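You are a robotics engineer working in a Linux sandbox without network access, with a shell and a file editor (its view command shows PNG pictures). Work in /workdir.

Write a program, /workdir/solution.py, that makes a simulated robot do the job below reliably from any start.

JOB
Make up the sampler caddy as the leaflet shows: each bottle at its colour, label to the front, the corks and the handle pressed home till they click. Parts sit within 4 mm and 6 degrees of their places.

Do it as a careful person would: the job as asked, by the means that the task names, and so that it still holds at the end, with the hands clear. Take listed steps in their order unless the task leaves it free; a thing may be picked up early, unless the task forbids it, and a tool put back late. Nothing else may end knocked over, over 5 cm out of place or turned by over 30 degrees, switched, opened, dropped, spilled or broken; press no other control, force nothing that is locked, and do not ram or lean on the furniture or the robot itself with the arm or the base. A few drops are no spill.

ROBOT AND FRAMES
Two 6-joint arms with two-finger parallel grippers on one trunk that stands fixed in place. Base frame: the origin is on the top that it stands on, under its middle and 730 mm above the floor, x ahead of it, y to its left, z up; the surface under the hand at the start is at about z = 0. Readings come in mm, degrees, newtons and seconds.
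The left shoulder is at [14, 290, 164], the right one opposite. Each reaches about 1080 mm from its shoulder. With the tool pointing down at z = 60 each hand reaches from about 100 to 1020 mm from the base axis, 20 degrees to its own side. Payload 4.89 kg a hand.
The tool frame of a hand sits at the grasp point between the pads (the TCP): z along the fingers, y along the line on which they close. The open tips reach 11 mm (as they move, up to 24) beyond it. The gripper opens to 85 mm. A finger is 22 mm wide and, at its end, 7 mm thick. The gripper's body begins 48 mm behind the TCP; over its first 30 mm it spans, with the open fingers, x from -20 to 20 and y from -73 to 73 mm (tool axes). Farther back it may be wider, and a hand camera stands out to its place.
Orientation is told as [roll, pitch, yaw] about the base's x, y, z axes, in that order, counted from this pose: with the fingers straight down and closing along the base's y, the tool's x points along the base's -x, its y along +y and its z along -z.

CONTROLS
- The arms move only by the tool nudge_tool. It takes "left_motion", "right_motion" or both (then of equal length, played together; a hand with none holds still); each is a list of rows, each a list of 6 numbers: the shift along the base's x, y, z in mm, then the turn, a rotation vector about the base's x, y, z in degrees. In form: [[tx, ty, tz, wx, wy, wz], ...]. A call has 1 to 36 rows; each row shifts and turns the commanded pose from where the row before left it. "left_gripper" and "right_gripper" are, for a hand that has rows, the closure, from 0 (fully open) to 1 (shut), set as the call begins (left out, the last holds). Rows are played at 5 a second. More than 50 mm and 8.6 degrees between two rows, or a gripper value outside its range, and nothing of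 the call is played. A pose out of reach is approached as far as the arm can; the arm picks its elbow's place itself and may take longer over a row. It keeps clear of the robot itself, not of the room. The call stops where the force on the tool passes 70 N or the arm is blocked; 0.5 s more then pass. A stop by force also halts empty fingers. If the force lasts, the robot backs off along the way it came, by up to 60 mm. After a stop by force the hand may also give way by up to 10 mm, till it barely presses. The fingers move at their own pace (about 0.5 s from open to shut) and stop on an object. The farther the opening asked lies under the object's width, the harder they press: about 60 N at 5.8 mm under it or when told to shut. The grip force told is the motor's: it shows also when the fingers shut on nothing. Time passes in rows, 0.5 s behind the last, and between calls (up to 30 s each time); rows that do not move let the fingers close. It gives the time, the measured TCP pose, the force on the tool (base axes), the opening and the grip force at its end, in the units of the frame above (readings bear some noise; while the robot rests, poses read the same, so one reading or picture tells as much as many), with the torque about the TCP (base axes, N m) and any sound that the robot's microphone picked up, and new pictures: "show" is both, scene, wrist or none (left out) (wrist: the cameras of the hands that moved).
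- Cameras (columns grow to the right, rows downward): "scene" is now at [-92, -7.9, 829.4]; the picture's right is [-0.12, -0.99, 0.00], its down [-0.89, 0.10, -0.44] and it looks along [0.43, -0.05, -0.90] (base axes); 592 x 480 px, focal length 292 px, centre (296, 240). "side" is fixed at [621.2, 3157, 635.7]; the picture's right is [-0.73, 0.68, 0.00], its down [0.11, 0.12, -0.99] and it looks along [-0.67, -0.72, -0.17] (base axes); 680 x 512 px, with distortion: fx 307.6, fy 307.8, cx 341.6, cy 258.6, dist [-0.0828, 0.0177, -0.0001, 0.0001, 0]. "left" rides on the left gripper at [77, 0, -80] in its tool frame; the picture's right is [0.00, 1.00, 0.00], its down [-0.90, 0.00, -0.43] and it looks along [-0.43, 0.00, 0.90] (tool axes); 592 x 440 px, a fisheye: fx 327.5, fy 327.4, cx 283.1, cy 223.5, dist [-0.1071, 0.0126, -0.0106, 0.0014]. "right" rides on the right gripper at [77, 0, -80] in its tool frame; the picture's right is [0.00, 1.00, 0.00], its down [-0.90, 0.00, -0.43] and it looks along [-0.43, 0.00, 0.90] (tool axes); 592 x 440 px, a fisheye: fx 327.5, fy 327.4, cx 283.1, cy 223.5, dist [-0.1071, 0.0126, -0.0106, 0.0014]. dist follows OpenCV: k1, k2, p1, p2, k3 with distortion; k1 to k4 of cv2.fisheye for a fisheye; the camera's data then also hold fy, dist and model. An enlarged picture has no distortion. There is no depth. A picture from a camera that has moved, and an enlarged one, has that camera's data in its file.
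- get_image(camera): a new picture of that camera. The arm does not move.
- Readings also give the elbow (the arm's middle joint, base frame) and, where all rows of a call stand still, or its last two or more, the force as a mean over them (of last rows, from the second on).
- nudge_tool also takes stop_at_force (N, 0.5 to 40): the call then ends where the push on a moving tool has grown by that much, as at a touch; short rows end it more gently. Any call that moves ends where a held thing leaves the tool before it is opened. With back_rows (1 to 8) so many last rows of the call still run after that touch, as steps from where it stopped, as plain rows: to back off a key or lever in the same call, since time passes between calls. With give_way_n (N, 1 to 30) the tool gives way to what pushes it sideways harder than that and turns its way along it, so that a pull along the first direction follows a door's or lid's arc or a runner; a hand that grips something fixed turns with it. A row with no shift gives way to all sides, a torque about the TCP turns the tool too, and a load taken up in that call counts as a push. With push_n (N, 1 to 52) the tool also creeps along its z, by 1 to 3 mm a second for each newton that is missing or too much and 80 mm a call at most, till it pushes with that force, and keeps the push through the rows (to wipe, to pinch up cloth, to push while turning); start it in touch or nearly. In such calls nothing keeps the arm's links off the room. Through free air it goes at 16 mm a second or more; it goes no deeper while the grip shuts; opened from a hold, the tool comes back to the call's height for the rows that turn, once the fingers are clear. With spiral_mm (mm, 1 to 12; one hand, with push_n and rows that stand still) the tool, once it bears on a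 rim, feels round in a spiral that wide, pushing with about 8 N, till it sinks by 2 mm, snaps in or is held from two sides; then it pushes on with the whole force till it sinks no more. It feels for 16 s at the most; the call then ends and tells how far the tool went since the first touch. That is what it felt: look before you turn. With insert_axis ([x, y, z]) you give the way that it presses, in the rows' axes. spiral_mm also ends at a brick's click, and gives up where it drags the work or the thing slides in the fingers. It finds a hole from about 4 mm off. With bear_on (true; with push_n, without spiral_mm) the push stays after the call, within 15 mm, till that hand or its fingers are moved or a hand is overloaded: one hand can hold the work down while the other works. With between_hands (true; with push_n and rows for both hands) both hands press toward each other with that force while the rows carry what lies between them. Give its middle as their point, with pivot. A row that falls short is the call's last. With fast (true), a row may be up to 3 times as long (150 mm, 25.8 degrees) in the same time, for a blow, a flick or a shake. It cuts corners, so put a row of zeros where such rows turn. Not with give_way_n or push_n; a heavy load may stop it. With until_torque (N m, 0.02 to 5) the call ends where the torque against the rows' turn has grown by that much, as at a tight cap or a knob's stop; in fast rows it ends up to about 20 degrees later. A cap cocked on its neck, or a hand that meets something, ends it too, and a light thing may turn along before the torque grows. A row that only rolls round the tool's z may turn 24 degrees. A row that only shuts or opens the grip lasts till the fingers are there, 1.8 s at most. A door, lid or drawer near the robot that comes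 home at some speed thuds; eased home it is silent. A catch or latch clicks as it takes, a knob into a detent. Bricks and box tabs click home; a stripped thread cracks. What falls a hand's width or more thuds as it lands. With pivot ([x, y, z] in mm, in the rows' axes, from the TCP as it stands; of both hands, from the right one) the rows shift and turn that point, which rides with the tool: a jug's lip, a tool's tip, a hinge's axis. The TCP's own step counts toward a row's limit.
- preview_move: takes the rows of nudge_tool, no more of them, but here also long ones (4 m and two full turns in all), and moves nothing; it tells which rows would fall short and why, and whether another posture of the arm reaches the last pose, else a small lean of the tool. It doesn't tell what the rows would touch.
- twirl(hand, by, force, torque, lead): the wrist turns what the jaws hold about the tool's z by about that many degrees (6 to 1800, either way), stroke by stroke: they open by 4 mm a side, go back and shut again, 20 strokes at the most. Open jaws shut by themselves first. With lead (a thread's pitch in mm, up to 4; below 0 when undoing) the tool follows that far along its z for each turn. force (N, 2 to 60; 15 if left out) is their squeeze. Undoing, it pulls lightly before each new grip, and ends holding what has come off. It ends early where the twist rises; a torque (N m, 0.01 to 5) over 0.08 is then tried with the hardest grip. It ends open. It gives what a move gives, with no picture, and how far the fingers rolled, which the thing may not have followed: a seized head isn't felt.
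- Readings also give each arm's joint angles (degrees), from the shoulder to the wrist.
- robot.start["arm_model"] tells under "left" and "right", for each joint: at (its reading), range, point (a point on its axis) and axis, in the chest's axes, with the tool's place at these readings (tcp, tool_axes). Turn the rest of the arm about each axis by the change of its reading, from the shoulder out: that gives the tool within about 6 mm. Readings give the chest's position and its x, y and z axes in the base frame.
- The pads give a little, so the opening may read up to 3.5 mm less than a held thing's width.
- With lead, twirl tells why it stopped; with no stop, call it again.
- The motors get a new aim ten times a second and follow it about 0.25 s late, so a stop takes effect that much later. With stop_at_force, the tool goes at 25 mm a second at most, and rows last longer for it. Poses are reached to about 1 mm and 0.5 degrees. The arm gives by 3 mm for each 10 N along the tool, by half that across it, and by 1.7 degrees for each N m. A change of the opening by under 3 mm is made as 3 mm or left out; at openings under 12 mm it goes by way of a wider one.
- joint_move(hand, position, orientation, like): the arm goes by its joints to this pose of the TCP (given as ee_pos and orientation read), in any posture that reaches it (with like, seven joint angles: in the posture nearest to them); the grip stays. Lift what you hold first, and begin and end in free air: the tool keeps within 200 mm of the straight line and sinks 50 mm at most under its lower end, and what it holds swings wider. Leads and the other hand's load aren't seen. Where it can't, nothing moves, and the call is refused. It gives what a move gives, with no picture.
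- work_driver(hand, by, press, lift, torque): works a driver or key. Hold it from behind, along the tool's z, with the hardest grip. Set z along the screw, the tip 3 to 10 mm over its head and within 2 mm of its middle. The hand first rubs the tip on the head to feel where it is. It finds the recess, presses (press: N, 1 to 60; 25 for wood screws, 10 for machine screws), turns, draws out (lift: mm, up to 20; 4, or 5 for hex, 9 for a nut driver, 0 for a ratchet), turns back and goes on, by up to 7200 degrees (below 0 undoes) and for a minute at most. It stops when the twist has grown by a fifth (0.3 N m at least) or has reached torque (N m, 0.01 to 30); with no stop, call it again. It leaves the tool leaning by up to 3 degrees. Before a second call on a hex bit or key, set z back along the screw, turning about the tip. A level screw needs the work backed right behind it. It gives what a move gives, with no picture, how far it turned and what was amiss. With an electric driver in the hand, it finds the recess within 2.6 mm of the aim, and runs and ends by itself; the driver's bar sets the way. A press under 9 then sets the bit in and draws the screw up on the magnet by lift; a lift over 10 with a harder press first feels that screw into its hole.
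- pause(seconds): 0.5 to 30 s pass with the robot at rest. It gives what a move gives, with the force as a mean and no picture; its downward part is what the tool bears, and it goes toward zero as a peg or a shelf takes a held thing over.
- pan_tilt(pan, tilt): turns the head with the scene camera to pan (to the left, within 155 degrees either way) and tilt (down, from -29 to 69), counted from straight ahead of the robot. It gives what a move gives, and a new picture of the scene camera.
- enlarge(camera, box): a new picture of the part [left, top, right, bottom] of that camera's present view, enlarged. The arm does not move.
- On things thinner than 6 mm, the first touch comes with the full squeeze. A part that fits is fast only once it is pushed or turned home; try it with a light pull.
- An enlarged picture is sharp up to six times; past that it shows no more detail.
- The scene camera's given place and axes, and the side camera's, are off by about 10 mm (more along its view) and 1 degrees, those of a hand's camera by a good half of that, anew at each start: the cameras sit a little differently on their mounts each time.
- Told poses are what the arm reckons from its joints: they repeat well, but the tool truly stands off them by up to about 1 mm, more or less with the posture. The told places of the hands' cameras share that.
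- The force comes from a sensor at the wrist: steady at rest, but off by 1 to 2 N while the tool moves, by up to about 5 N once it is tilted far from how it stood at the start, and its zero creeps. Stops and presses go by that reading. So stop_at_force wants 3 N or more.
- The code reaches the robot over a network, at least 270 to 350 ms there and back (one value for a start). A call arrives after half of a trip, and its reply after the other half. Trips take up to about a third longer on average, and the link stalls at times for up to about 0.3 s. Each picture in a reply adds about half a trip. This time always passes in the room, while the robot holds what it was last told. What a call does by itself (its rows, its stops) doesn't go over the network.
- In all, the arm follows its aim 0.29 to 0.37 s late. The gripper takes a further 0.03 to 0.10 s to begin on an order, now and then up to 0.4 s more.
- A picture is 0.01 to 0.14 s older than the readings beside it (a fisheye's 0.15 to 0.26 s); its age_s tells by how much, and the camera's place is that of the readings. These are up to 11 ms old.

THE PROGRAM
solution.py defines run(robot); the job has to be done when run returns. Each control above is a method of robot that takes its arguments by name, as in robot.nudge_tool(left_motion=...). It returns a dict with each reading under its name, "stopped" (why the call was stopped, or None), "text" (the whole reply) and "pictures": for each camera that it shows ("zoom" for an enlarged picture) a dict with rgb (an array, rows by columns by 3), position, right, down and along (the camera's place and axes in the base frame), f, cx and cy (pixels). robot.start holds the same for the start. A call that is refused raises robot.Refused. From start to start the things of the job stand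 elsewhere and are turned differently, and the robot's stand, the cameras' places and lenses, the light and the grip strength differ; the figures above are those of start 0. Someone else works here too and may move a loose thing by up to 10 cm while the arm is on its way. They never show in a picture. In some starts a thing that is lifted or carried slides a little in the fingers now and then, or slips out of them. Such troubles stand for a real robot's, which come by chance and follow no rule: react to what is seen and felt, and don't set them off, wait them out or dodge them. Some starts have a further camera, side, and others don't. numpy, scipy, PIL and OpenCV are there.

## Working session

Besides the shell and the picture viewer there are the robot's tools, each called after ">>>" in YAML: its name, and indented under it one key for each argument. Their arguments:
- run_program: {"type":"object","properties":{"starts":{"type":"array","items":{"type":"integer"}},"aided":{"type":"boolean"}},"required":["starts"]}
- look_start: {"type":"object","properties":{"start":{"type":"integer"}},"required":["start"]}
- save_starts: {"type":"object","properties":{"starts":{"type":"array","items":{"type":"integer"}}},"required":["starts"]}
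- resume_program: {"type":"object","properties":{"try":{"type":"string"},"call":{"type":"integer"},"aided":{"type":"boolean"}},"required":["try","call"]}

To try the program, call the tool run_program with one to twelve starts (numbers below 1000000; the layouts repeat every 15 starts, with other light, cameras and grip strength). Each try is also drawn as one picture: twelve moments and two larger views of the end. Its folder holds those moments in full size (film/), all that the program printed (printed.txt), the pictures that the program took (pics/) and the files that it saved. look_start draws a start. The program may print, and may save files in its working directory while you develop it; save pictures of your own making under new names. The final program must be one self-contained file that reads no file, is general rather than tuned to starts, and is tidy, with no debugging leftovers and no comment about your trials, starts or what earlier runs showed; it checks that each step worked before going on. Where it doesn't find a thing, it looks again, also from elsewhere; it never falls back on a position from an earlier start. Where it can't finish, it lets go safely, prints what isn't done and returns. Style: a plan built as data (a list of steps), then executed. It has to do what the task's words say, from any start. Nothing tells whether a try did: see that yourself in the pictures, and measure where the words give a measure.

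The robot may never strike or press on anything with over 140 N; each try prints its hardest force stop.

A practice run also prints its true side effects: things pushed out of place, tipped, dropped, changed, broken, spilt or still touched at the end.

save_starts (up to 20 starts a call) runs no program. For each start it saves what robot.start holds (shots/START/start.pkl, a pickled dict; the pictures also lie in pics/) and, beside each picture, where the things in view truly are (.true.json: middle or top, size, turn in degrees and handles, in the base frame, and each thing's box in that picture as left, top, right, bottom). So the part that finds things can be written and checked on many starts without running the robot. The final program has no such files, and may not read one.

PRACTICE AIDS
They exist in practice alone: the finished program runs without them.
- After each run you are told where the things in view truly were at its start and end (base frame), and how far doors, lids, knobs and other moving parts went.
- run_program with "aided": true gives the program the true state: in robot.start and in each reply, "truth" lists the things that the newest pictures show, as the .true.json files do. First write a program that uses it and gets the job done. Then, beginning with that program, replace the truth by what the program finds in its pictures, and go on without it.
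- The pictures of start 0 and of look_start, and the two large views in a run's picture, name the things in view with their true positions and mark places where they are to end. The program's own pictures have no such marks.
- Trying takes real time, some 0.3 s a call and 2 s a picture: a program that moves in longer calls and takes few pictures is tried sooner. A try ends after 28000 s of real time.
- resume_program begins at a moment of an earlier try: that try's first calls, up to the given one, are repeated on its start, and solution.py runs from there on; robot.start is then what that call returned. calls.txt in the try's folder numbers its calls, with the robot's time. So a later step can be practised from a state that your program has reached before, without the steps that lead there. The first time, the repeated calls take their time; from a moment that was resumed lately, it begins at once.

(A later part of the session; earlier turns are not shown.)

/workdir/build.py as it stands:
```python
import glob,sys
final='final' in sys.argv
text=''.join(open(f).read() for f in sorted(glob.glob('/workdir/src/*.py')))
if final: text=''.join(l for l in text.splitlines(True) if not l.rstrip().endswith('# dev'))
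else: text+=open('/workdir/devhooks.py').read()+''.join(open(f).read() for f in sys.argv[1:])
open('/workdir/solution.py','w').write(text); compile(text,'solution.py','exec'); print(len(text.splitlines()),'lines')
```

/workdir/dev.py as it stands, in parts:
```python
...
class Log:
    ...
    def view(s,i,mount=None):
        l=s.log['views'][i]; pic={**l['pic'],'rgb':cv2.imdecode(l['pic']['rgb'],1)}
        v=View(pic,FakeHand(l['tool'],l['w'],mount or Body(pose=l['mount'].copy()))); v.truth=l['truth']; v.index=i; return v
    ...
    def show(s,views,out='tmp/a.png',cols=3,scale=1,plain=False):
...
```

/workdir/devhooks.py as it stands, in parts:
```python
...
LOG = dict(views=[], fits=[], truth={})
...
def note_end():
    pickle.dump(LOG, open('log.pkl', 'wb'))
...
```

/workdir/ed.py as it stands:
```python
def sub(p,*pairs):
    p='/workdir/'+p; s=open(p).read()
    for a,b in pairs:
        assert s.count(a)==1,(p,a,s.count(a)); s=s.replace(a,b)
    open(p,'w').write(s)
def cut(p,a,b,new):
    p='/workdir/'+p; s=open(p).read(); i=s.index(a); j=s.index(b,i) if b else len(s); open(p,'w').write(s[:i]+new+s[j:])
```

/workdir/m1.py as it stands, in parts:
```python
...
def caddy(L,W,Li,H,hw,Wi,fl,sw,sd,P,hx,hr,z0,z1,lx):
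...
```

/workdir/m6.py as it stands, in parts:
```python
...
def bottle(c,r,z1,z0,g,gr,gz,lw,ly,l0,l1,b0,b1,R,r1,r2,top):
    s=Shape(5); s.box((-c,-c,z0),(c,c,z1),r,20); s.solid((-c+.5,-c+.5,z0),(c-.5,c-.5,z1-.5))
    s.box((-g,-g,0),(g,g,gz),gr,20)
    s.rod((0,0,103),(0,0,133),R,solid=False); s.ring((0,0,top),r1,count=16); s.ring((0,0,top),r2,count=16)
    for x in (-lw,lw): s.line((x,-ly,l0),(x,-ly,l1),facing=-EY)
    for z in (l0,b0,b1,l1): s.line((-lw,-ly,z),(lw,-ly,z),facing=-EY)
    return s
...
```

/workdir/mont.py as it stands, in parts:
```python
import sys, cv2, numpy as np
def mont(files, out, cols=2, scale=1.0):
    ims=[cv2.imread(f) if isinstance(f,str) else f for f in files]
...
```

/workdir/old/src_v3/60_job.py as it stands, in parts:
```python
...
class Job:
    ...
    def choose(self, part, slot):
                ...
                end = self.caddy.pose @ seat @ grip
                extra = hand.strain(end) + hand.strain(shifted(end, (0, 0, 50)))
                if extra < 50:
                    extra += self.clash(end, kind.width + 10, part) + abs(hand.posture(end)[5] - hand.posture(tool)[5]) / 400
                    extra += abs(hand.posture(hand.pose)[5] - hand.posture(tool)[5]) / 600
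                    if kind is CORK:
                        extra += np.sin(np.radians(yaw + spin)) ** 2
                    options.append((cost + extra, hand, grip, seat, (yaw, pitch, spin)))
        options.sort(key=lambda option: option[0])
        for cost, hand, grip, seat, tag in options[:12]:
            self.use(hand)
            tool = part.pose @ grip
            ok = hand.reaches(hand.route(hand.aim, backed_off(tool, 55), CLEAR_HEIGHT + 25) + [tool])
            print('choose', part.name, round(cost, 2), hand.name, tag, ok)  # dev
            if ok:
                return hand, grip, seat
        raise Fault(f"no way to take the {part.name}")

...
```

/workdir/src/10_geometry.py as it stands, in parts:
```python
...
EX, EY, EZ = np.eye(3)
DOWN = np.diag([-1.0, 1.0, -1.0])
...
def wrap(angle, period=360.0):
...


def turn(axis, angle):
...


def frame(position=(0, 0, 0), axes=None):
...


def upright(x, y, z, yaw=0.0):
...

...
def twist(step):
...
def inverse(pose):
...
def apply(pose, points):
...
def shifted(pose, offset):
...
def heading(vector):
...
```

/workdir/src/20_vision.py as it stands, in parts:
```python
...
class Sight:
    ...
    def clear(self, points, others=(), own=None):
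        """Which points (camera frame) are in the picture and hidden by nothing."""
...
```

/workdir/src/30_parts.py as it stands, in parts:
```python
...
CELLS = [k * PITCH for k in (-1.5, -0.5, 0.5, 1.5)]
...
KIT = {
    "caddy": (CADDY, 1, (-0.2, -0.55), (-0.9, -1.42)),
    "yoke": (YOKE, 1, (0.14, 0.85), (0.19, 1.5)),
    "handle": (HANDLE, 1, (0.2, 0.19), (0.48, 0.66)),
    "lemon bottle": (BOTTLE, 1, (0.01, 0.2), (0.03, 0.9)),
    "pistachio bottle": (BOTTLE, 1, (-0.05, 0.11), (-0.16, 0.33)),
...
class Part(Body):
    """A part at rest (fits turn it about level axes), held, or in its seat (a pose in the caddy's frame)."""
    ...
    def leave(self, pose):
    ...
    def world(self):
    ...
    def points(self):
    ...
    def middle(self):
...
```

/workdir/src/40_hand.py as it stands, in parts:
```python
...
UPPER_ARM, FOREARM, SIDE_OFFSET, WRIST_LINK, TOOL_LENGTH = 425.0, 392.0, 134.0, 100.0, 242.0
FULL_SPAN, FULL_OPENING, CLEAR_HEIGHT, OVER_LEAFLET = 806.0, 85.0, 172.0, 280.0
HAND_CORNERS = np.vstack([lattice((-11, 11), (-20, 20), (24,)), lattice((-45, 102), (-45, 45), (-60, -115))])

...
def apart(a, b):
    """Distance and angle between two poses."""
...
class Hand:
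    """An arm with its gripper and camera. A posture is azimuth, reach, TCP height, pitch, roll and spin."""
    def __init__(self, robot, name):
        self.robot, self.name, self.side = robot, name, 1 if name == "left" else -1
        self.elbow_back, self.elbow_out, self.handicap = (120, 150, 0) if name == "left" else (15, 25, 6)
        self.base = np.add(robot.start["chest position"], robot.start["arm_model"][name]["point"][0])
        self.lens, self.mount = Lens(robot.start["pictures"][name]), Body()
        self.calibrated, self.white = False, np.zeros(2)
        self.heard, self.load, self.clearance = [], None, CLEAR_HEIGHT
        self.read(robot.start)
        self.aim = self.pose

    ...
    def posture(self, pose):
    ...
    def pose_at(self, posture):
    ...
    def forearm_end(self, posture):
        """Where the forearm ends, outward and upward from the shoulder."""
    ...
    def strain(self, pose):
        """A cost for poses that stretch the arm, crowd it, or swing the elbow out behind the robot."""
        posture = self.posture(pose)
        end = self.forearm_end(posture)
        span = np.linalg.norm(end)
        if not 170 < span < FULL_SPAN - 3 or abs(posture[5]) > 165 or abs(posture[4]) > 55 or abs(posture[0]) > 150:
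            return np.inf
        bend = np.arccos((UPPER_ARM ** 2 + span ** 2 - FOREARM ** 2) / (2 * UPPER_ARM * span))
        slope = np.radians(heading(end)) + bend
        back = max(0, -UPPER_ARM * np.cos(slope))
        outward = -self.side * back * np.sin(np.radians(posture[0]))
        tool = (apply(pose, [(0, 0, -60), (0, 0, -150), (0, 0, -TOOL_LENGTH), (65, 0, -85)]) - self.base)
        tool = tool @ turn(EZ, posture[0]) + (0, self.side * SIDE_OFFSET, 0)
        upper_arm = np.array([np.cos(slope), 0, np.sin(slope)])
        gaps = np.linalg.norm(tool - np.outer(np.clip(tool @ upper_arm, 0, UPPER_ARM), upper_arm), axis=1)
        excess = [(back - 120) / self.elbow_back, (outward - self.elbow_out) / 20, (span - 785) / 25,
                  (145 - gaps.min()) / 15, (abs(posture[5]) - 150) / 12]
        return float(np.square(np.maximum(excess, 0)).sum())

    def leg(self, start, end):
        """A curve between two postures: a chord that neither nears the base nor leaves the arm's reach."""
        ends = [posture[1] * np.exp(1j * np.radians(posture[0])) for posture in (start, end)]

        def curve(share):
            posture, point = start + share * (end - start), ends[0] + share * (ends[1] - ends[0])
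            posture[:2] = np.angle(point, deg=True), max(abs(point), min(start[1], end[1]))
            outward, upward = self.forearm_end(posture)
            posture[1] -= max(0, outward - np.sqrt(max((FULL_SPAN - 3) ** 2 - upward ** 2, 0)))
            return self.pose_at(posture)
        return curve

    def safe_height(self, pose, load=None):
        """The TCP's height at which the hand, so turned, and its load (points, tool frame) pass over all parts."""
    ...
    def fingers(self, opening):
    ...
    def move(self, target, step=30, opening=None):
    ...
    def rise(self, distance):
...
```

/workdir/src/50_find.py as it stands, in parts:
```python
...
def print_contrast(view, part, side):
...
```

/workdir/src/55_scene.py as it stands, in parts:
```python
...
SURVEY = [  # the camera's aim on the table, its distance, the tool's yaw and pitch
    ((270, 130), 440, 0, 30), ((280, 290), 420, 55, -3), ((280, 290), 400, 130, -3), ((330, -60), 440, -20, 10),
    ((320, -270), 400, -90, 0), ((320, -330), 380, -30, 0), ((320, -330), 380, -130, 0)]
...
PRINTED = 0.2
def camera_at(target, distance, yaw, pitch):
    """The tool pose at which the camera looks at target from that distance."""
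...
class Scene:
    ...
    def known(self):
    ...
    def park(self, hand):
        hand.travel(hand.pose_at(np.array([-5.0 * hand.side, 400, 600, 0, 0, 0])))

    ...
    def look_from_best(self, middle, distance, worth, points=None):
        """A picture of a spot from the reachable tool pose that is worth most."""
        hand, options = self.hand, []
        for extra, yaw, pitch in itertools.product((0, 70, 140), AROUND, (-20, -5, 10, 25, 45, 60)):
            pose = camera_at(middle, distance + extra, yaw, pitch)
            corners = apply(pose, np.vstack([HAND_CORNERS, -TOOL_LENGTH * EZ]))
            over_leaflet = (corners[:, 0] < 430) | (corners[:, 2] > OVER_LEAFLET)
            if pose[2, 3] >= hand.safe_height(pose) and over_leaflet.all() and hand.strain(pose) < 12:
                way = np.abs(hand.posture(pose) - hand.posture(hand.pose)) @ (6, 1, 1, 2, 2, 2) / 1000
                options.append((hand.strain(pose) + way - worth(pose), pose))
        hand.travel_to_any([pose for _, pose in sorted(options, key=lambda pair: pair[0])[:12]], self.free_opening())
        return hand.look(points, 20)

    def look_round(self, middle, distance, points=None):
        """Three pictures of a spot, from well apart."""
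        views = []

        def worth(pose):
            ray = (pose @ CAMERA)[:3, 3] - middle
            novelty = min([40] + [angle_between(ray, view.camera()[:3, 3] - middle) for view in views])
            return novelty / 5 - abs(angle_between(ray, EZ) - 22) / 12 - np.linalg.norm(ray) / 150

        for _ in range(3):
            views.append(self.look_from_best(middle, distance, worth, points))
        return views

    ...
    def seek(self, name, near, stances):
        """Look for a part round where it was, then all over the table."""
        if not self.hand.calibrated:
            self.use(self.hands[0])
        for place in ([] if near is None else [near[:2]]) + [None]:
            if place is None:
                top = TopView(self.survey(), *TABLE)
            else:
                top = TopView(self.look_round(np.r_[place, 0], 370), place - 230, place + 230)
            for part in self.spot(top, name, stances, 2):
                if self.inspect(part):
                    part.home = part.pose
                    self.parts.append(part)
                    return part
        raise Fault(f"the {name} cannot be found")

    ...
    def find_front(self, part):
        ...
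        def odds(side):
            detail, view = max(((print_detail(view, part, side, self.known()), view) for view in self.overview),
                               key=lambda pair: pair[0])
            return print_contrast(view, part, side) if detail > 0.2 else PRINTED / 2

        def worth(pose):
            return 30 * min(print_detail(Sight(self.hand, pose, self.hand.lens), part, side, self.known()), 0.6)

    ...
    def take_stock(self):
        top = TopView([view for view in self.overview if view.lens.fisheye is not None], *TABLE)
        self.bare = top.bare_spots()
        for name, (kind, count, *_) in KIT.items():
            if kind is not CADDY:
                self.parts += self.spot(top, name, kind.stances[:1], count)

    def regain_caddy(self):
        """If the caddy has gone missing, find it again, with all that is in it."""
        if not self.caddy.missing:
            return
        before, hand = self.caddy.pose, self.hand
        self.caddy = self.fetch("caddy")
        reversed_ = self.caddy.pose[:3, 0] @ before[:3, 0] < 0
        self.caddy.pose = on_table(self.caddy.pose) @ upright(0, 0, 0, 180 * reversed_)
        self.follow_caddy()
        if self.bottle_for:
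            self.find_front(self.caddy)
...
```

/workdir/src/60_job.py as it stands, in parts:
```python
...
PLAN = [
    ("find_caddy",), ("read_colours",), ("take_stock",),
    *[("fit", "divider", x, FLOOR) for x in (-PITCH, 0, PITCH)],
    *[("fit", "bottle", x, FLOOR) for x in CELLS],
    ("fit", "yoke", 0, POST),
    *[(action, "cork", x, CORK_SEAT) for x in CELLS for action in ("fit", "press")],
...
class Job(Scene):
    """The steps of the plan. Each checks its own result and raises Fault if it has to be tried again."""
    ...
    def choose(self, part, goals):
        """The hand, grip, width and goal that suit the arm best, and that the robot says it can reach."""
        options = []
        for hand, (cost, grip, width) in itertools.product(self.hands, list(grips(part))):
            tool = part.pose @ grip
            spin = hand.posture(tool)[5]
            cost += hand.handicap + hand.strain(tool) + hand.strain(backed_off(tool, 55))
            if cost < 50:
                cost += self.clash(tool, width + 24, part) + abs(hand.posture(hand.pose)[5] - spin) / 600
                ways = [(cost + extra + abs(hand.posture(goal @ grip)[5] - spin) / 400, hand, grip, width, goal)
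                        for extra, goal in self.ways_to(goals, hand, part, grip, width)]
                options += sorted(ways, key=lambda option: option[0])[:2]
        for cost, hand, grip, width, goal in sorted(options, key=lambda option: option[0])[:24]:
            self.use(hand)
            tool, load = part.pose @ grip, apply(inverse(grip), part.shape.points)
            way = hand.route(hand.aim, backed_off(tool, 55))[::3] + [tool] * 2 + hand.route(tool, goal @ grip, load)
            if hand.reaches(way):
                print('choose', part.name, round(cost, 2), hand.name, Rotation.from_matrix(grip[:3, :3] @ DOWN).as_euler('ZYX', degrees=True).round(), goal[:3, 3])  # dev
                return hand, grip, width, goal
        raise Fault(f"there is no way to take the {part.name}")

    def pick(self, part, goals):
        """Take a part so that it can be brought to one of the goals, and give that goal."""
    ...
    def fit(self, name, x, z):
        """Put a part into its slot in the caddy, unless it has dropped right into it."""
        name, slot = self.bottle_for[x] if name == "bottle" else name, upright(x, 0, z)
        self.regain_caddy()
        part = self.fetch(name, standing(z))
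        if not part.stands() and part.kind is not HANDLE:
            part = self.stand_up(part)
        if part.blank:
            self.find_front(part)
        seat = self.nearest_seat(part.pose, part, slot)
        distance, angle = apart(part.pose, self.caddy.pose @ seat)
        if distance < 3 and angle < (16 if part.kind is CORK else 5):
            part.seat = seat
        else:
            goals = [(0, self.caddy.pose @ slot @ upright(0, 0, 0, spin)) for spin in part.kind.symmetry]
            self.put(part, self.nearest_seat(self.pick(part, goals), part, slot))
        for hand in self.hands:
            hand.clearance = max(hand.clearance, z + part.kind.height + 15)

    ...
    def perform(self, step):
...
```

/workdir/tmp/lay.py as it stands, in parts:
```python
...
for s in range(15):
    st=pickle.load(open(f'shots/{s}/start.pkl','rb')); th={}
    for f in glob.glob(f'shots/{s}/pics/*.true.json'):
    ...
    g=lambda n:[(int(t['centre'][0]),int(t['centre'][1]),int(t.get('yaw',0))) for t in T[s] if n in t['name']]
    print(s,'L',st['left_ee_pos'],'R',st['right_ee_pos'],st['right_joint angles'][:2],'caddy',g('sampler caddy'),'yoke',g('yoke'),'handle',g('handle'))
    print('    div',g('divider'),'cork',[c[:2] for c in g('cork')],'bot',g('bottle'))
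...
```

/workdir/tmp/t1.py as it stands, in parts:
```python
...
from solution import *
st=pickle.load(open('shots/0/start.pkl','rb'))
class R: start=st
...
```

```bash
cd /workdir && python3 - <<'EOF'
from dev import *
for run,a,b in (('013_start18',326,460),('013_start23',312,360)):
    L=Log(run); print(run)
    for c in L.log['calls']:
        if a<=c['clock']<=b: print(c['clock'],np.array(c['left_ee_pos']).round(),np.array(c['left_orientation']).round(),'el',np.array(c['left_elbow']).round(),np.array(c['left_joint angles']).round())
ims=[cv2.imread(f) for f in ['runs/013_start18/film/10_409s.png']+sorted(glob.glob('runs/013_start23/film/*.png'))[-2:]]
mont(ims,'tmp/a.png',3,1)
EOF
```

```text
013_start18
326.5 [312.  28. 205.] [ -1.  15. -24.] el [ 79. 396. 588.] [ 38.   4.   0. 104.  94.  86.  14.]
332.5 [311.  28. 141.] [ -1.  15. -24.] el [ 99. 380. 585.] [ 38.   8.   0. 111. 104.  86.  14.]
333.9 [312.  28. 142.] [ -1.  15. -24.] el [ 99. 380. 585.] [ 38.   8.   0. 111. 104.  86.  14.]
336.5 [323.  24. 185.] [ -1.  15. -24.] el [ 93. 386. 586.] [ 38.   6.   0. 105.  97.  86.  14.]
344.0 [257. 492. 224.] [ 1. 60. 91.] el [ 46. 323. 578.] [-78. -13.   0. 125.  53.  80.   6.]
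348.7 [317. 453. 238.] [ 0. 45. 60.] el [  8. 351. 580.] [-48. -12.   0. 117.  61.  82.   9.]
355.8 [257. 226. 238.] [  0.  45. -90.] el [  8. 458. 584.] [ 43.  -9.   0. 116.  74. 121. -37.]
362.9 [ -1. 348. 313.] [   0.   60. -180.] el [206. 567. 535.] [137. -29.   0. 122.  42. 126. -25.]
373.5 [258. 253. 247.] [ -0.  45. -90.] el [-17. 474. 579.] [ 40. -13.   0. 118.  73. 123. -40.]
380.9 [307. 436. 247.] [ 0. 45. 60.] el [ -8. 335. 575.] [-48. -15.   0. 118.  58.  81.   9.]
387.7 [400. 268. 286.] [ -0. -20. 150.] el [ 10. 420. 586.] [  8.  -7.   0. 103.  77.  98. 160.]
395.6 [258. 495. 226.] [ 0. 60. 90.] el [ 47. 326. 578.] [-78. -13.   0. 125.  52.  80.   6.]
400.3 [319. 456. 238.] [ 0. 45. 60.] el [ 10. 353. 581.] [-48. -11.   0. 116.  61.  82.   9.]
407.5 [258. 228. 238.] [  0.  45. -90.] el [  7. 459. 584.] [ 42.  -9.   0. 116.  74. 121. -38.]
414.5 [ -2. 351. 314.] [   0.   60. -180.] el [207. 566. 535.] [137. -29.   0. 122.  41. 126. -25.]
424.5 [255. 252. 247.] [  0.  45. -90.] el [-16. 475. 579.] [ 40. -13.   0. 118.  73. 123. -40.]
431.7 [304. 435. 247.] [ 0. 45. 60.] el [ -9. 333. 574.] [-48. -15.   0. 118.  58.  81.   9.]
438.5 [397. 268. 286.] [ -0. -20. 150.] el [  6. 421. 586.] [  8.  -7.   0. 103.  77.  98. 159.]
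446.3 [256. 496. 225.] [ 0. 60. 90.] el [ 48. 326. 578.] [-78. -13.   0. 125.  52.  80.   6.]
451.0 [316. 456. 238.] [ 0. 45. 61.] el [  9. 351. 580.] [-49. -12.   0. 117.  60.  82.   8.]
458.2 [255. 230. 238.] [  0.  45. -90.] el [  7. 459. 584.] [ 43.  -9.   0. 117.  73. 121. -37.]
013_start23
321.2 [212. 448. 282.] [-11.  49.  46.] el [-12. 260. 551.] [-63. -24.   0. 120.  45.  92. -11.]
324.1 [194. 489. 282.] [ 0. 60. 90.] el [ 67. 263. 559.] [-90. -22.   0. 122.  40.  90.   0.]
329.4 [254. 410. 238.] [ 0. 45. 60.] el [-43. 279. 552.] [-52. -24.   0. 125.  56.  84.   6.]
337.4 [133. 199. 238.] [   0.   45. -120.] el [ 14. 529. 572.] [ 71. -16.   0. 122.  73. 122. -40.]
344.2 [344. 183. 308.] [ -3.  56. -43.] el [154. 366. 575.] [ 26.  15.   0.  82.  42. 101. -10.]
348.5 [299. 244. 238.] [ -0.  45. -30.] el [ 59. 413. 589.] [ 17.   0.   0. 106.  62.  99.  -9.]
354.0 [274. 354. 239.] [-2. 54. 19.] el [  7. 393. 585.] [-20.  -8.   0. 116.  55.  90.  -1.]
356.2 [284. 357. 238.] [-0. 50. 24.] el [ -2. 388. 583.] [-22.  -9.   0. 116.  57.  88.   1.]
358.0 [284. 357. 237.] [ 0. 50. 24.] el [ -3. 388. 583.] [-22. -10.   0. 116.  57.  88.   2.]
359.8 [285. 358. 236.] [ 1. 50. 25.] el [ -3. 387. 583.] [-22. -10.   0. 116.  57.  88.   2.]
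```

View /workdir/tmp/a.png

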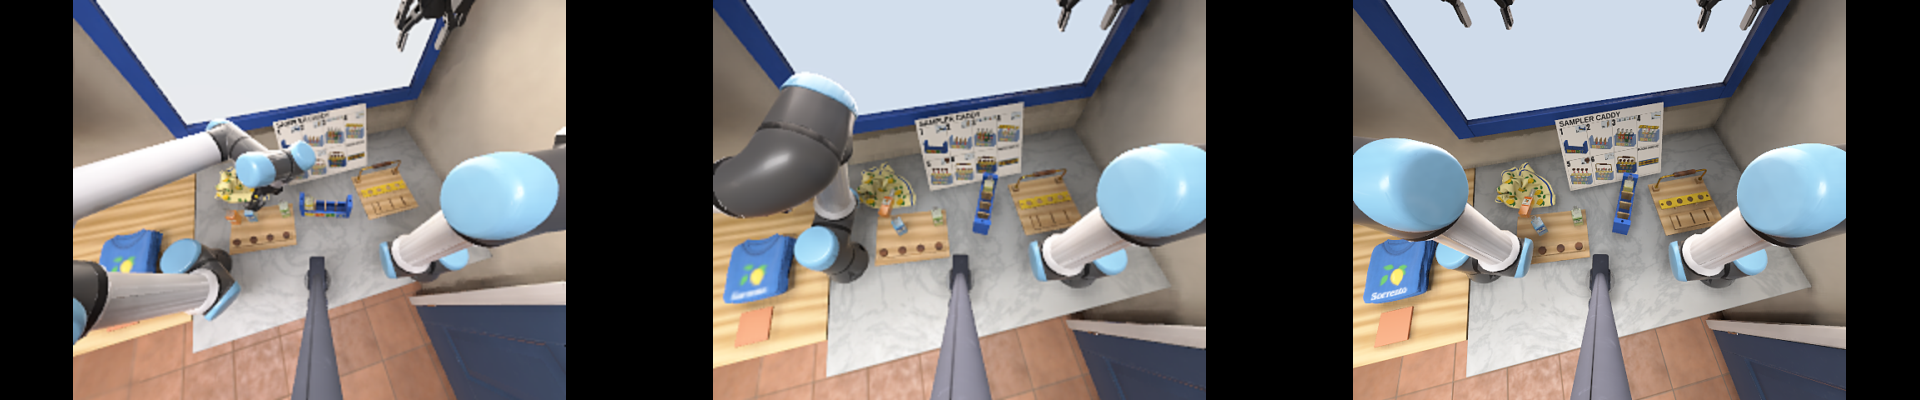

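```bash
cd /workdir
python3 - <<'EOF'
from dev import *
import json
for s in range(15):
    T={}
    for f in glob.glob(f'shots/{s}/**/*.true.json',recursive=True):
        d=json.load(open(f)); d=d['things'] if isinstance(d,dict) else d
        for t in d:
            if 'centre' in t: T.setdefault(t['name'],{})[tuple(np.round(t['centre'][:2]))]=t
    if s==0: print(list(T))
    g=lambda n:[t for k in T if n in k for t in T[k].values()]
    lf=g('leaflet')
    if not lf: print(s,'no leaflet'); continue
    a=lf[0]['yaw']+90; R=turn(EZ,a)[:2,:2]; w=lambda n:np.array([t['centre'][:2] for t in g(n)]).reshape(-1,2)@R
    L=w('leaflet')[0]
    f=lambda n:(w(n).mean(0)-L).round() if len(w(n)) else None
    bd=[np.hypot(t['centre'][0]-60,t['centre'][1]-420) for t in g('bottle')]
    print(s,'yaw %.0f'%a,'leaf',L.round(),'caddy',f('sampler caddy'),'bot',f('bottle'),'yoke',f('neck yoke'),'han',f('handle'),'towel',f('towel'),'near %.0f'%min(bd or [0]))
EOF
```

```text
['sampler caddy', 'caddy divider', 'lemon sampler bottle', 'melon sampler bottle', 'pistachio sampler bottle', 'aniseed sampler bottle', 'neck yoke', 'wood topped cork', 'caddy handle', 'sampler leaflet', 'lemon print tea towel']
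0 yaw -2 leaf [583. -59.] caddy [-221.  -38.] bot [-238.  253.] yoke [-244. -318.] han [-162. -319.] towel [-21. 362.] near 325
1 yaw 2 leaf [615. -53.] caddy [-241.   13.] bot [-256.  320.] yoke [-250. -251.] han [-168. -250.] towel [-47. 436.] near 307
2 yaw -5 leaf [591. -82.] caddy [-265.   21.] bot [-228.  333.] yoke [-246. -277.] han [-164. -278.] towel [-38. 421.] near 321
3 yaw 16 leaf [ 559. -205.] caddy [-222.   76.] bot [-232.  364.] yoke [-259. -222.] han [-177. -225.] towel None near 209
4 yaw -6 leaf [607.   3.] caddy [-275.    7.] bot [-260.  303.] yoke [-246. -289.] han [-164. -288.] towel [-42. 398.] near 333
5 yaw -13 leaf [583. -35.] caddy [-239.   50.] bot [-261.  391.] yoke [-241. -190.] han [-159. -188.] towel [-43. 499.] near 360
6 yaw 19 leaf [ 466. -224.] caddy [-213.   76.] bot [-219.  361.] yoke [-265. -214.] han [-183. -221.] towel [ -6. 439.] near 147
7 yaw 0 leaf [542. -61.] caddy [-240.   39.] bot [-266.  288.] yoke [-248. -304.] han [-166. -303.] towel [-49. 384.] near 244
8 yaw 15 leaf [ 489. -175.] caddy [-239.   11.] bot [-240.  313.] yoke [-264. -249.] han [-182. -253.] towel [-33. 422.] near 178
9 yaw 14 leaf [ 557. -133.] caddy [-250.   26.] bot [-224.  315.] yoke [-254. -268.] han [-172. -278.] towel [-11. 390.] near 203
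10 yaw 9 leaf [ 594. -184.] caddy [-242.   53.] bot [-230.  334.] yoke [-261. -235.] han [-180. -240.] towel [ -3. 434.] near 310
11 yaw 6 leaf [567. -13.] caddy [-217.  -40.] bot [-225.  283.] yoke [-222. -306.] han [-141. -304.] towel [-24. 365.] near 247
12 no leaflet
13 no leaflet
14 yaw -4 leaf [582. -22.] caddy [-243.  -42.] bot [-259.  274.] yoke [-245. -299.] han [-163. -296.] towel [-63. 388.] near 301
```

```bash
cd /workdir && cat > g1.py <<'EOF'
from dev import *
class R: start=pickle.load(open('shots/0/start.pkl','rb'))
h=Hand(R,'left')
def rep(tag,pose):
    p=h.posture(pose); w=pose[:3,3]-242*pose[:3,2]; e=h.forearm_end(p); f=h.base[:2]+e[0]*np.array([np.cos(np.radians(p[0])),np.sin(np.radians(p[0]))])
    n6=np.array([np.cos(np.radians(19)),np.sin(np.radians(19))])
    print(tag,'az %.0f'%p[0],'wrist',w.round(),'fore',f.round(),'gap to wall 6: %.0f %.0f'%(570-w[:2]@n6,570-f@n6),'strain %.1f'%h.strain(pose))
for spot,d,yaw,pitch in SURVEY:
    for sw in (0,25,-25):
        rep(f'{spot} {yaw+sw}',camera_at(np.r_[spot,0],d,yaw+sw,pitch))
rep('park',h.pose_at(np.array([-5.0, 400, 600, 0, 0, 0])))
for s in range(15):
    R.start=pickle.load(open(f'shots/{s}/start.pkl','rb')); print(s,R.start['left_ee_pos'],R.start['right_ee_pos'],'%.0f'%h.posture(frame(R.start['left_ee_pos'],DOWN))[0],end=' | ')
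EOF
python3 g1.py; python3 - <<'EOF'
from dev import *
L=Log('013_start16'); L.show([13,17,21],plain=True)
v=L.view(23); cv2.imwrite('tmp/b.png',cv2.resize(cv2.cvtColor(v.rgb,cv2.COLOR_RGB2BGR)[180:300,230:350],None,fx=5,fy=5,interpolation=cv2.INTER_CUBIC))
EOF
```

```text
(270, 130) 0 az -21 wrist [453. 130. 540.] fore [417. 286.] gap to wall 6: 100 82 strain 0.0
(270, 130) 25 az -11 wrist [435. 207. 540.] fore [373. 356.] gap to wall 6: 91 101 strain 0.0
(270, 130) -25 az -30 wrist [435.  53. 540.] fore [426. 212.] gap to wall 6: 141 98 strain 0.0
(280, 290) 55 az -30 wrist [204. 182. 535.] fore [185. 348.] gap to wall 6: 317 282 strain 1.1
(280, 290) 80 az -29 wrist [257. 160. 535.] fore [233. 326.] gap to wall 6: 275 243 strain 0.4
(280, 290) 30 az -25 wrist [166. 224. 535.] fore [131. 388.] gap to wall 6: 340 320 strain 2.4
(280, 290) 130 az -16 wrist [359. 196. 517.] fore [299. 353.] gap to wall 6: 167 173 strain 0.0
(280, 290) 155 az -8 wrist [391. 238. 517.] fore [310. 385.] gap to wall 6: 123 151 strain 1.2
(280, 290) 105 az -22 wrist [312. 172. 517.] fore [270. 334.] gap to wall 6: 219 206 strain 0.1
(330, -60) -20 az -47 wrist [317. -55. 570.] fore [349. 108.] gap to wall 6: 288 205 strain 0.0
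(330, -60) 5 az -48 wrist [317. -61. 570.] fore [349. 103.] gap to wall 6: 290 207 strain 0.0
(330, -60) -45 az -47 wrist [321. -51. 570.] fore [350. 113.] gap to wall 6: 283 202 strain 0.0
(320, -270) -90 az -54 wrist [ 320. -175.  523.] fore [371. -16.] gap to wall 6: 324 224 strain 0.0
(320, -270) -65 az -58 wrist [ 280. -184.  523.] fore [340. -28.] gap to wall 6: 365 257 strain 0.0
(320, -270) -115 az -52 wrist [ 360. -184.  523.] fore [404. -23.] gap to wall 6: 289 195 strain 0.0
(320, -330) -30 az -65 wrist [ 245. -287.  505.] fore [ 324. -139.] gap to wall 6: 432 309 strain 0.0
(320, -330) -5 az -67 wrist [ 234. -322.  505.] fore [ 317. -178.] gap to wall 6: 454 328 strain 0.0
(320, -330) -55 az -62 wrist [ 270. -259.  505.] fore [ 342. -108.] gap to wall 6: 399 282 strain 0.0
(320, -330) -130 az -55 wrist [ 376. -264.  505.] fore [ 428. -105.] gap to wall 6: 301 200 strain 0.0
(320, -330) -105 az -56 wrist [ 342. -247.  505.] fore [399. -89.] gap to wall 6: 327 222 strain 0.0
(320, -330) -155 az -55 wrist [ 398. -294.  505.] fore [ 450. -135.] gap to wall 6: 289 188 strain 0.0
park az -5 wrist [447. 252. 842.] fore [359. 394.] gap to wall 6: 66 102 strain 0.0
0 [551.4, 103.3, 291.5] [600.7, -422.5, 372.5] -20 | 1 [546.5, 432.1, 301.0] [653.5, -281.3, 300.4] 17 | 2 [539.3, 154.9, 307.6] [522.8, -203.4, 350.2] -15 | 3 [517.7, 216.7, 373.7] [635.5, -282.5, 319.6] -8 | 4 [623.9, 383.1, 332.8] [531.1, -180.6, 284.3] 10 | 5 [559.8, 294.4, 307.0] [544.5, -136.1, 303.0] 1 | 6 [444.6, 166.7, 309.7] [562.3, -292.5, 356.9] -16 | 7 [485.5, 280.2, 304.4] [462.7, -106.8, 363.2] -1 | 8 [453.1, 140.3, 351.0] [634.1, -300.7, 327.6] -19 | 9 [473.4, 300.8, 358.0] [526.3, -195.1, 354.6] 2 | 10 [601.3, 262.9, 277.5] [653.0, -282.0, 278.0] -2 | 11 [493.0, 332.1, 279.4] [653.1, -281.8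, 279.1] 6 | 12 [425.3, 366.3, 362.2] [653.7, -282.6, 272.2] 13 | 13 [468.2, 309.1, 282.8] [653.3, -282.1, 283.4] 3 | 14 [539.6, 297.1, 341.3] [513.3, -281.4, 272.1] 1 | 
```

View /workdir/tmp/a.png

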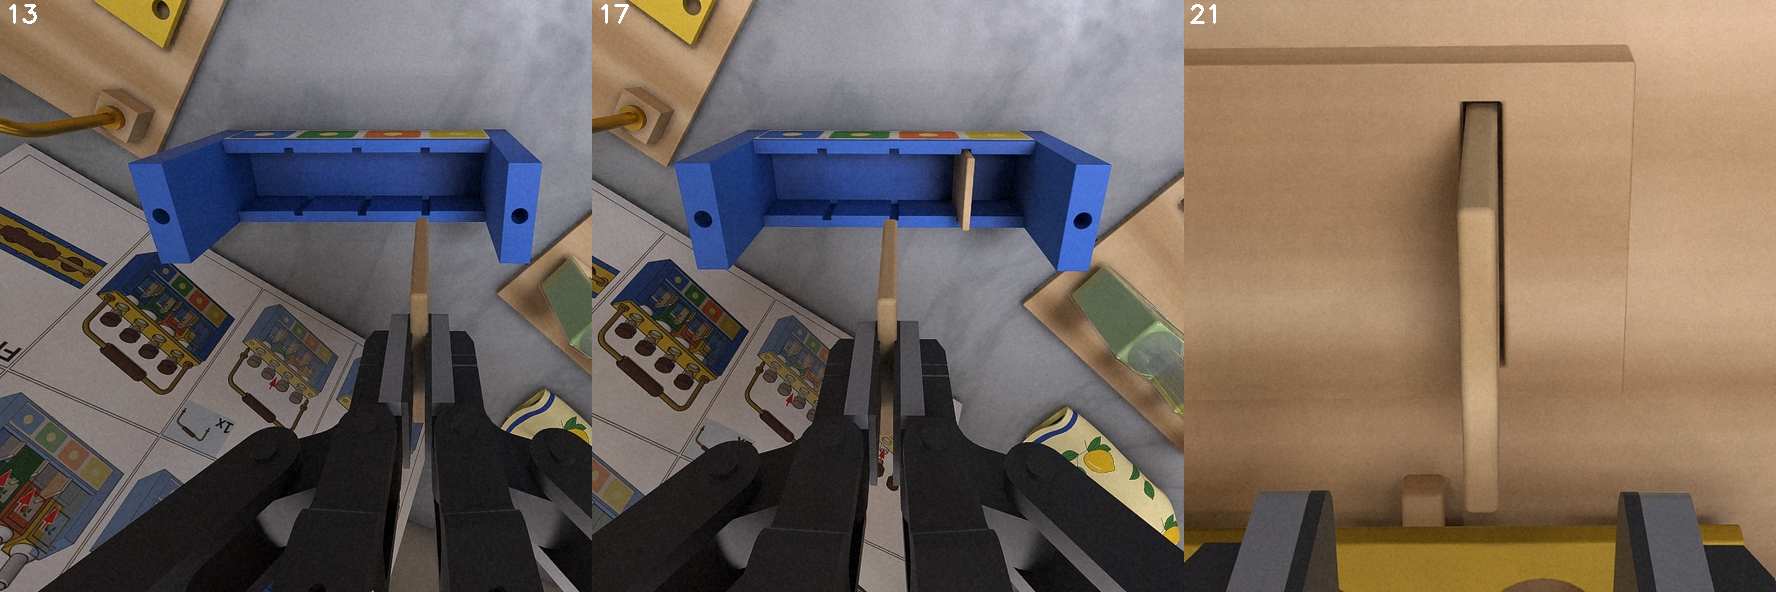

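```bash
cd /workdir && python3 - <<'EOF'
from dev import *
for run in ('012_start16','012_start29','013_start16'):
    L=Log(run); C=L.log['calls']
    for k,c in enumerate(C):
        if 'left the tool' in (c['stopped'] or ''):
            for d in C[k-2:k+2]: print(run,d['clock'],np.array(d['left_ee_pos']).round(),d['left_width'],(d['stopped'] or '')[:70],d.get('heard'))
EOF
grep -c SLIDE runs/01[123]_*/printed.txt | tr '\n' ' '
```

```text
012_start16 219.6 [366. 390. 143.] 45.1  None
012_start16 221.8 [366. 390. 143.] 20.9  None
012_start16 224.5 [365. 390. 298.] 10.3 stopped in row 10 (left hand): the held thing left the tool; the comma thud
012_start16 227.4 [365. 390. 337.] 0.0  None
012_start29 227.2 [354. 339. 144.] 45.3  None
012_start29 229.1 [354. 339. 144.] 20.7  None
012_start29 231.3 [354. 339. 234.] 0.0 stopped in row 8 (left hand): the held thing left the tool; the comman None
012_start29 234.1 [354. 339. 274.] 0.0  None
013_start16 180.0 [ 288. -237.   78.] 28.8  None
013_start16 181.4 [ 288. -237.   78.] 4.8  None
013_start16 184.1 [ 288. -237.  203.] 0.0 stopped in row 9 (left hand): the held thing left the tool; the comman None
013_start16 185.2 [ 288. -237.  203.] 0.0  None
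runs/011_start1/printed.txt:0 runs/011_start12/printed.txt:0 runs/011_start2/printed.txt:0 runs/011_start5/printed.txt:0 runs/011_start6/printed.txt:0 runs/011_start7/printed.txt:0 runs/012_start16/printed.txt:2 runs/012_start17/printed.txt:0 runs/012_start18/printed.txt:3 runs/012_start19/printed.txt:0 runs/012_start21/printed.txt:5 runs/012_start23/printed.txt:1 runs/012_start24/printed.txt:2 runs/012_start25/printed.txt:0 runs/012_start26/printed.txt:2 runs/012_start28/printed.txt:0 runs/012_start29/printed.txt:2 runs/013_start16/printed.txt:1 runs/013_start18/printed.txt:1 runs/013_start23/printed.txt:3 runs/013_start30/printed.txt:4 
```

```bash
cd /workdir && python3 - <<'EOF'
from ed import *
sub('src/40_hand.py',
('''        self.heard, self.load, self.clearance = [], None, CLEAR_HEIGHT
''','''        self.heard, self.load, self.clearance = [], None, CLEAR_HEIGHT
        self.room, self.swing_limit = frame((300, 0, 0)), 10.0
'''),
('''        """A cost for poses that stretch the arm, crowd it, or swing the elbow out behind the robot."""''',
'''        """A cost for poses that stretch or crowd the arm, or bring it near to the room, the leaflet or a bottle."""'''),
('''        excess = [(back - 120) / self.elbow_back, (outward - self.elbow_out) / 20, (span - 785) / 25,
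                  (145 - gaps.min()) / 15, (abs(posture[5]) - 150) / 12]
''','''        joints = [apply(pose, (0, 0, -TOOL_LENGTH - 50)), self.base + turn(EZ, posture[0]) @ (end[0], 0, end[1])]
        depth, _, height = apply(inverse(self.room), np.vstack([joints, apply(pose, HAND_CORNERS)])).T
        excess = [(back - 120) / self.elbow_back, (outward - self.elbow_out) / 20, (span - 785) / 25,
                  (145 - gaps.min()) / 15, (abs(posture[5]) - 150) / 12, (self.side * posture[0] - self.swing_limit),
                  (depth.max() - TO_WALL) / 7, (np.minimum(1.5 * (depth - TO_LEAFLET), OVER_LEAFLET) - height).max() / 20]
'''),
('''HAND_CORNERS =''','''SHOULDER_REACH, SHOULDER_WIDTH, UNDER_SHOULDER = 222.0, 72.0, 95.0
TO_LEAFLET, TO_WALL = 170.0, 300.0
HAND_CORNERS ='''),
('''    def leg(self''','''    def keep_clear_of(self, points):
        """The shoulder juts out on the inner side: it may swing outward only till it nears one of these points."""
        offsets = (points[points[:, 2] > UNDER_SHOULDER] - self.base) @ (1, self.side * 1j, 0)
        offsets = offsets[np.abs(offsets) < SHOULDER_REACH]
        limits = np.angle(offsets) + np.arccos(np.minimum(SHOULDER_WIDTH / np.abs(offsets), 1))
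        self.swing_limit = np.degrees(limits.min(initial=np.pi / 2))

    def leg(self'''))
sub('src/55_scene.py',
('(-20, -5, 10, 25, 45, 60)','(-20, -5, 10, 25, 40)'),
('''            corners = apply(pose, np.vstack([HAND_CORNERS, -TOOL_LENGTH * EZ]))
            over_leaflet = (corners[:, 0] < 430) | (corners[:, 2] > OVER_LEAFLET)
            if pose[2, 3] >= hand.safe_height(pose) and over_leaflet.all() and hand.strain(pose) < 12:
''','''            if pose[2, 3] >= hand.safe_height(pose) and hand.strain(pose) < 8:
'''),
('-5.0 * hand.side, 400,','-5.0 * hand.side, 385,'),
('part, side, self.known()), 0.6)','part, side, self.known()), 0.45)'),
('''            return print_contrast(view, part, side) if detail > 0.2 else PRINTED / 2
''','''            faces_robot = (part.pose @ upright(0, 0, 0, side))[0, 1]
            return print_contrast(view, part, side) if detail > 0.2 else PRINTED * (0.7 + 0.3 * faces_robot)
'''),
('''                self.parts += self.spot(top, name, kind.stances[:1], count)
''','''                self.parts += self.spot(top, name, kind.stances[:1], count)
        places = np.array([part.pose[:2, 3] for part in self.parts])
        across = np.linalg.svd(places - places.mean(0))[2][1]
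        for hand in self.hands:
            hand.room = upright(*places.mean(0), 0, wrap(heading(across), 180))
        self.mind_shoulders()
        print('   room', self.hand.room[:2, 3], heading(self.hand.room[:, 0]), self.hands[0].swing_limit)  # dev

    def mind_shoulders(self):
        for hand in self.hands:
            hand.keep_clear_of(np.vstack([part.points() for part in self.parts]))
'''),
('''                    self.parts.append(part)
''','''                    self.parts.append(part)
                    self.mind_shoulders()
'''))
sub('src/60_job.py',('("find_caddy",), ("read_colours",), ("take_stock",),','("find_caddy",), ("take_stock",), ("read_colours",),'),
('''        for cost, hand, grip, width, goal in sorted(options, key=lambda option: option[0])[:24]:
''','''        options.sort(key=lambda option: option[0])
        for k, (cost, hand, grip, width, goal) in enumerate(options):
            if sum(option[1] is hand for option in options[:k]) > 14:
                continue
'''),
('''        for hand in self.hands:
            hand.clearance =''','''        self.mind_shoulders()
        for hand in self.hands:
            hand.clearance ='''))
EOF
cat > g2.py <<'EOF'
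# offline: plan the picks for all layouts with the new strain
from dev import *
import json, builtins
NAMES = {'sampler caddy': 'caddy', 'caddy divider': 'divider', 'neck yoke': 'yoke', 'wood topped cork': 'cork', 'caddy handle': 'handle',
         'lemon sampler bottle': 'lemon bottle', 'melon sampler bottle': 'melon bottle', 'pistachio sampler bottle': 'pistachio bottle', 'aniseed sampler bottle': 'aniseed bottle'}
def job_of(s):
    class R: start=pickle.load(open(f'shots/{s}/start.pkl','rb'))
    j=Job(R)
    for f in glob.glob(f'shots/{s}/**/*.true.json',recursive=True):
        d=json.load(open(f)); d=d['things'] if isinstance(d,dict) else d
        for t in d:
            if t['name'] in NAMES:
                n=NAMES[t['name']]; k=KIT[n][0]; p=upright(t['centre'][0],t['centre'][1],k.stances[0][2,3],t['yaw'])
                if not any(q.name==n and np.linalg.norm(q.pose[:3,3]-p[:3,3])<20 for q in j.parts): j.parts.append(Part(n,p,k.stances[0]))
    if len(j.parts)<12: return None
    j.caddy=[p for p in j.parts if p.name=='caddy'][0]
    places = np.array([part.pose[:2, 3] for part in j.parts]); across = np.linalg.svd(places - places.mean(0))[2][1]
    for h in j.hands: h.room = upright(*places.mean(0), 0, wrap(heading(across), 180)); h.reaches=lambda p:True
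    j.use=lambda h:setattr(j,'hand',h); j.hand=j.hands[0]; j.mind_shoulders(); return j
if __name__=='__main__':
  for s in range(15):
    j=job_of(s)
    if j is None: continue
    out=[]; P=builtins.print; builtins.print=lambda *a:out.append('%s %.1f%s'%(a[1][:3],a[2],'R'*(a[3]=='right')))
    lim=j.hands[0].swing_limit
    B=dict(zip(CELLS,['lemon bottle','melon bottle','pistachio bottle','aniseed bottle']))
    for st in PLAN:
        if st[0]!='fit': continue
        n=B[st[2]] if st[1]=='bottle' else st[1]; c=[p for p in j.parts if p.name==n and p.seat is None]
        if not c: continue
        part=c[0]; slot=upright(st[2],0,st[3])
        try:
            _,_,_,goal=j.choose(part,[(0,j.caddy.pose@slot@upright(0,0,0,sp)) for sp in part.kind.symmetry]); part.pose=goal; part.seat=slot; j.mind_shoulders()
        except Fault: out.append(n+' FAIL')
    builtins.print=P; print(s,len(j.parts),j.hand.room[:2,3].round(),'%.0f lim %.0f'%(heading(j.hand.room[:,0]),lim),' '.join(out))
EOF
python3 g2.py
```

```text
0 14 [301. -40.] -0 lim 90 div 0.3 div 0.1 div 0.7 lem 3.5 mel 0.6 pis 0.2 ani 3.5 yok 0.1 cor 0.1 cor 0.6 cor 0.1 cor 0.5 han 1.1
1 14 [318.  54.] 5 lim 90 div 0.4 div 0.2 div 0.4 lem 3.6 mel 0.9 pis 0.3 ani 4.2 yok 0.1 cor 0.5 cor 1.3 cor 0.2 cor 0.9 han 0.1
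2 14 [310. -19.] -4 lim 90 div 0.4 div 0.2 div 0.5 lem 4.3 mel 1.4 pis 3.5 ani 4.3 yok 0.2 cor 0.1 cor 0.7 cor 0.2 cor 0.6 han 0.8
3 14 [284.  12.] 15 lim 47 div 0.4 div 0.2 div 0.5 lem 3.4 mel 1.7 pis 0.1 ani 4.2 yok 0.1 cor 0.6 cor 2.6 cor 0.1 cor 1.4 han 0.1
4 14 [315.  41.] -3 lim 90 div 0.5 div 0.3 div 0.5 lem 3.4 mel 0.3 pis 0.1 ani 3.5 yok 0.2 cor 0.6 cor 0.8 cor 0.2 cor 0.6 han 0.2
5 14 [310.  59.] -9 lim 90 div 0.5 div 0.2 div 0.5 lem 3.6 mel 0.5 pis 0.3 ani 3.7 yok 0.2 cor 0.5 cor 0.5 cor 0.3 cor 0.5 han 0.2
6 14 [204. -21.] 17 lim 9 div 0.3 div 0.1 div 0.4 lem 4.1 mel 7.9R pis 0.5 ani 6.0 yok 0.1 cor 0.5 cor 2.7 cor 0.0 cor 1.1 han 0.1
7 14 [243.   1.] 3 lim 90 div 0.6 div 0.3 div 0.5 lem 5.1 mel 1.4 pis 0.4 ani 4.5 yok 0.2 cor 0.7 cor 2.5 cor 0.2 cor 1.5 han 0.3
8 14 [215. -26.] 14 lim 13 div 0.4 div 0.2 div 0.5 lem 3.6 mel 2.9 pis 0.4 ani 6.4 yok 0.2 cor 0.5 cor 2.7 cor 0.0 cor 1.2 han 0.2
9 14 [283.  22.] 13 lim 49 div 0.5 div 0.3 div 0.5 lem 3.6 mel 1.8 pis 0.3 ani 4.3 yok 0.2 cor 0.6 cor 2.8 cor 0.1 cor 1.5 han 0.2
10 14 [318. -15.] 7 lim 90 div 0.5 div 0.3 div 1.1 lem 3.5 mel 0.5 pis 0.2 ani 3.6 yok 0.3 cor 0.3 cor 1.1 cor 0.1 cor 0.7 han 0.9
11 14 [298.  66.] 8 lim 90 div 0.4 div 0.2 div 0.4 lem 4.2 mel 1.1 pis 0.5 ani 4.2 yok 0.1 cor 0.6 cor 2.2 cor 0.4 cor 1.4 han 0.1
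12 14 [292.  92.] 11 lim 73 div 0.5 div 0.3 div 0.5 lem 3.8 mel 1.7 pis 0.8 ani 4.5 yok 0.2 cor 1.4 cor 2.8 cor 0.6 cor 2.3 han 0.2
13 14 [302.  87.] 10 lim 90 div 0.5 div 0.3 div 0.6 lem 3.5 mel 1.1 pis 0.4 ani 4.2 yok 0.3 cor 1.2 cor 2.8 cor 0.6 cor 1.9 han 0.3
14 14 [288.   6.] -1 lim 90 div 0.5 div 0.3 div 0.6 lem 3.5 mel 0.5 pis 0.1 ani 3.8 yok 0.3 cor 0.6 cor 1.4 cor 0.1 cor 0.8 han 0.3
```

```bash
cd /workdir && python3 - <<'EOF'
from ed import *
sub('src/55_scene.py',
('''    def look_round(self, middle, distance, points=None):
        """Three pictures of a spot, from well apart."""''','''    def look_round(self, middle, distance, points, count=3):
        """Pictures of a spot, from well apart."""'''),
('''        for _ in range(3):
            views.append(self.look_from_best(middle, distance, worth, points))''','''        for _ in range(count):
            views.append(self.look_from_best(middle, distance, worth, points))'''),
('self.look_round(np.r_[place, 0], 370)','self.look_round(np.r_[place, 0], 370, None)'))
EOF
cat > x_drop.py <<'EOF'

def run(robot):
    import builtins
    job = Job(robot); P = builtins.print
    builtins.print = lambda *a: P(*a) if 'leant' in str(a) or 'blocked' in str(a) else None
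    try:
        for step in PLAN[:3]: job.perform(step)
        rng = np.random.default_rng(int(abs(job.caddy.pose[0, 3]) * 1000))
        LOG['drops'] = []
        names = ['divider'] * 3 + ['yoke', 'handle', 'lemon bottle', 'pistachio bottle', 'aniseed bottle', 'melon bottle'] + ['cork'] * 4
        for name in names:
            c = [p for p in job.known() if p.name == name]
            if not c: continue
            part = c[0]
            try:
                job.pick(part, [(0, shifted(part.pose, (0, 0, 100)))])
                hand = part.hand
                hand.rise(rng.uniform(40, 130))
                far = rng.random() < 0.25
                if far:
                    hand.rise(max(0, 175 - part.points()[:, 2].min()))
                    hand.move(shifted(hand.aim, np.r_[(job.caddy.pose[:2, 3] - hand.aim[:2, 3]) * rng.uniform(0.3, 1), 0]))
                hand.move(hand.aim @ twist(rng.normal(0, 1, 6) * [1, .5, 0, 1, 2, 1]))
                hand.heard.clear(); hand.fingers(part.width + 10)
                part.leave(part.world()); part.missing = True
                hand.rise(30); hand.rise(1)
                at = np.r_[part.middle()[:2], 25]; first = len(LOG['views'])
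                views = job.look_round(at, 310, at + 130 * np.vstack([np.eye(3)[:2], -np.eye(3)[:2]]), 5)
                LOG['drops'].append(dict(name=name, at=part.pose.copy(), views=list(range(first, first + 5)), white=hand.white, known=[(p.name, p.pose.copy()) for p in job.known()], room=hand.room))
                P('D', name[:4], 'far' * far, ','.join(hand.heard), end='; ')
            except Fault as f:
                P('F', name, str(f)[-60:], end='; ')
                if job.hand.load: job.hand.fingers(85); job.hand.load.missing = True; job.hand.load.leave(job.hand.load.world())
        job.park(job.hand)
    finally:
        builtins.print = P; note_end()
EOF
python3 build.py x_drop.py
```

```text
1740 lines
```

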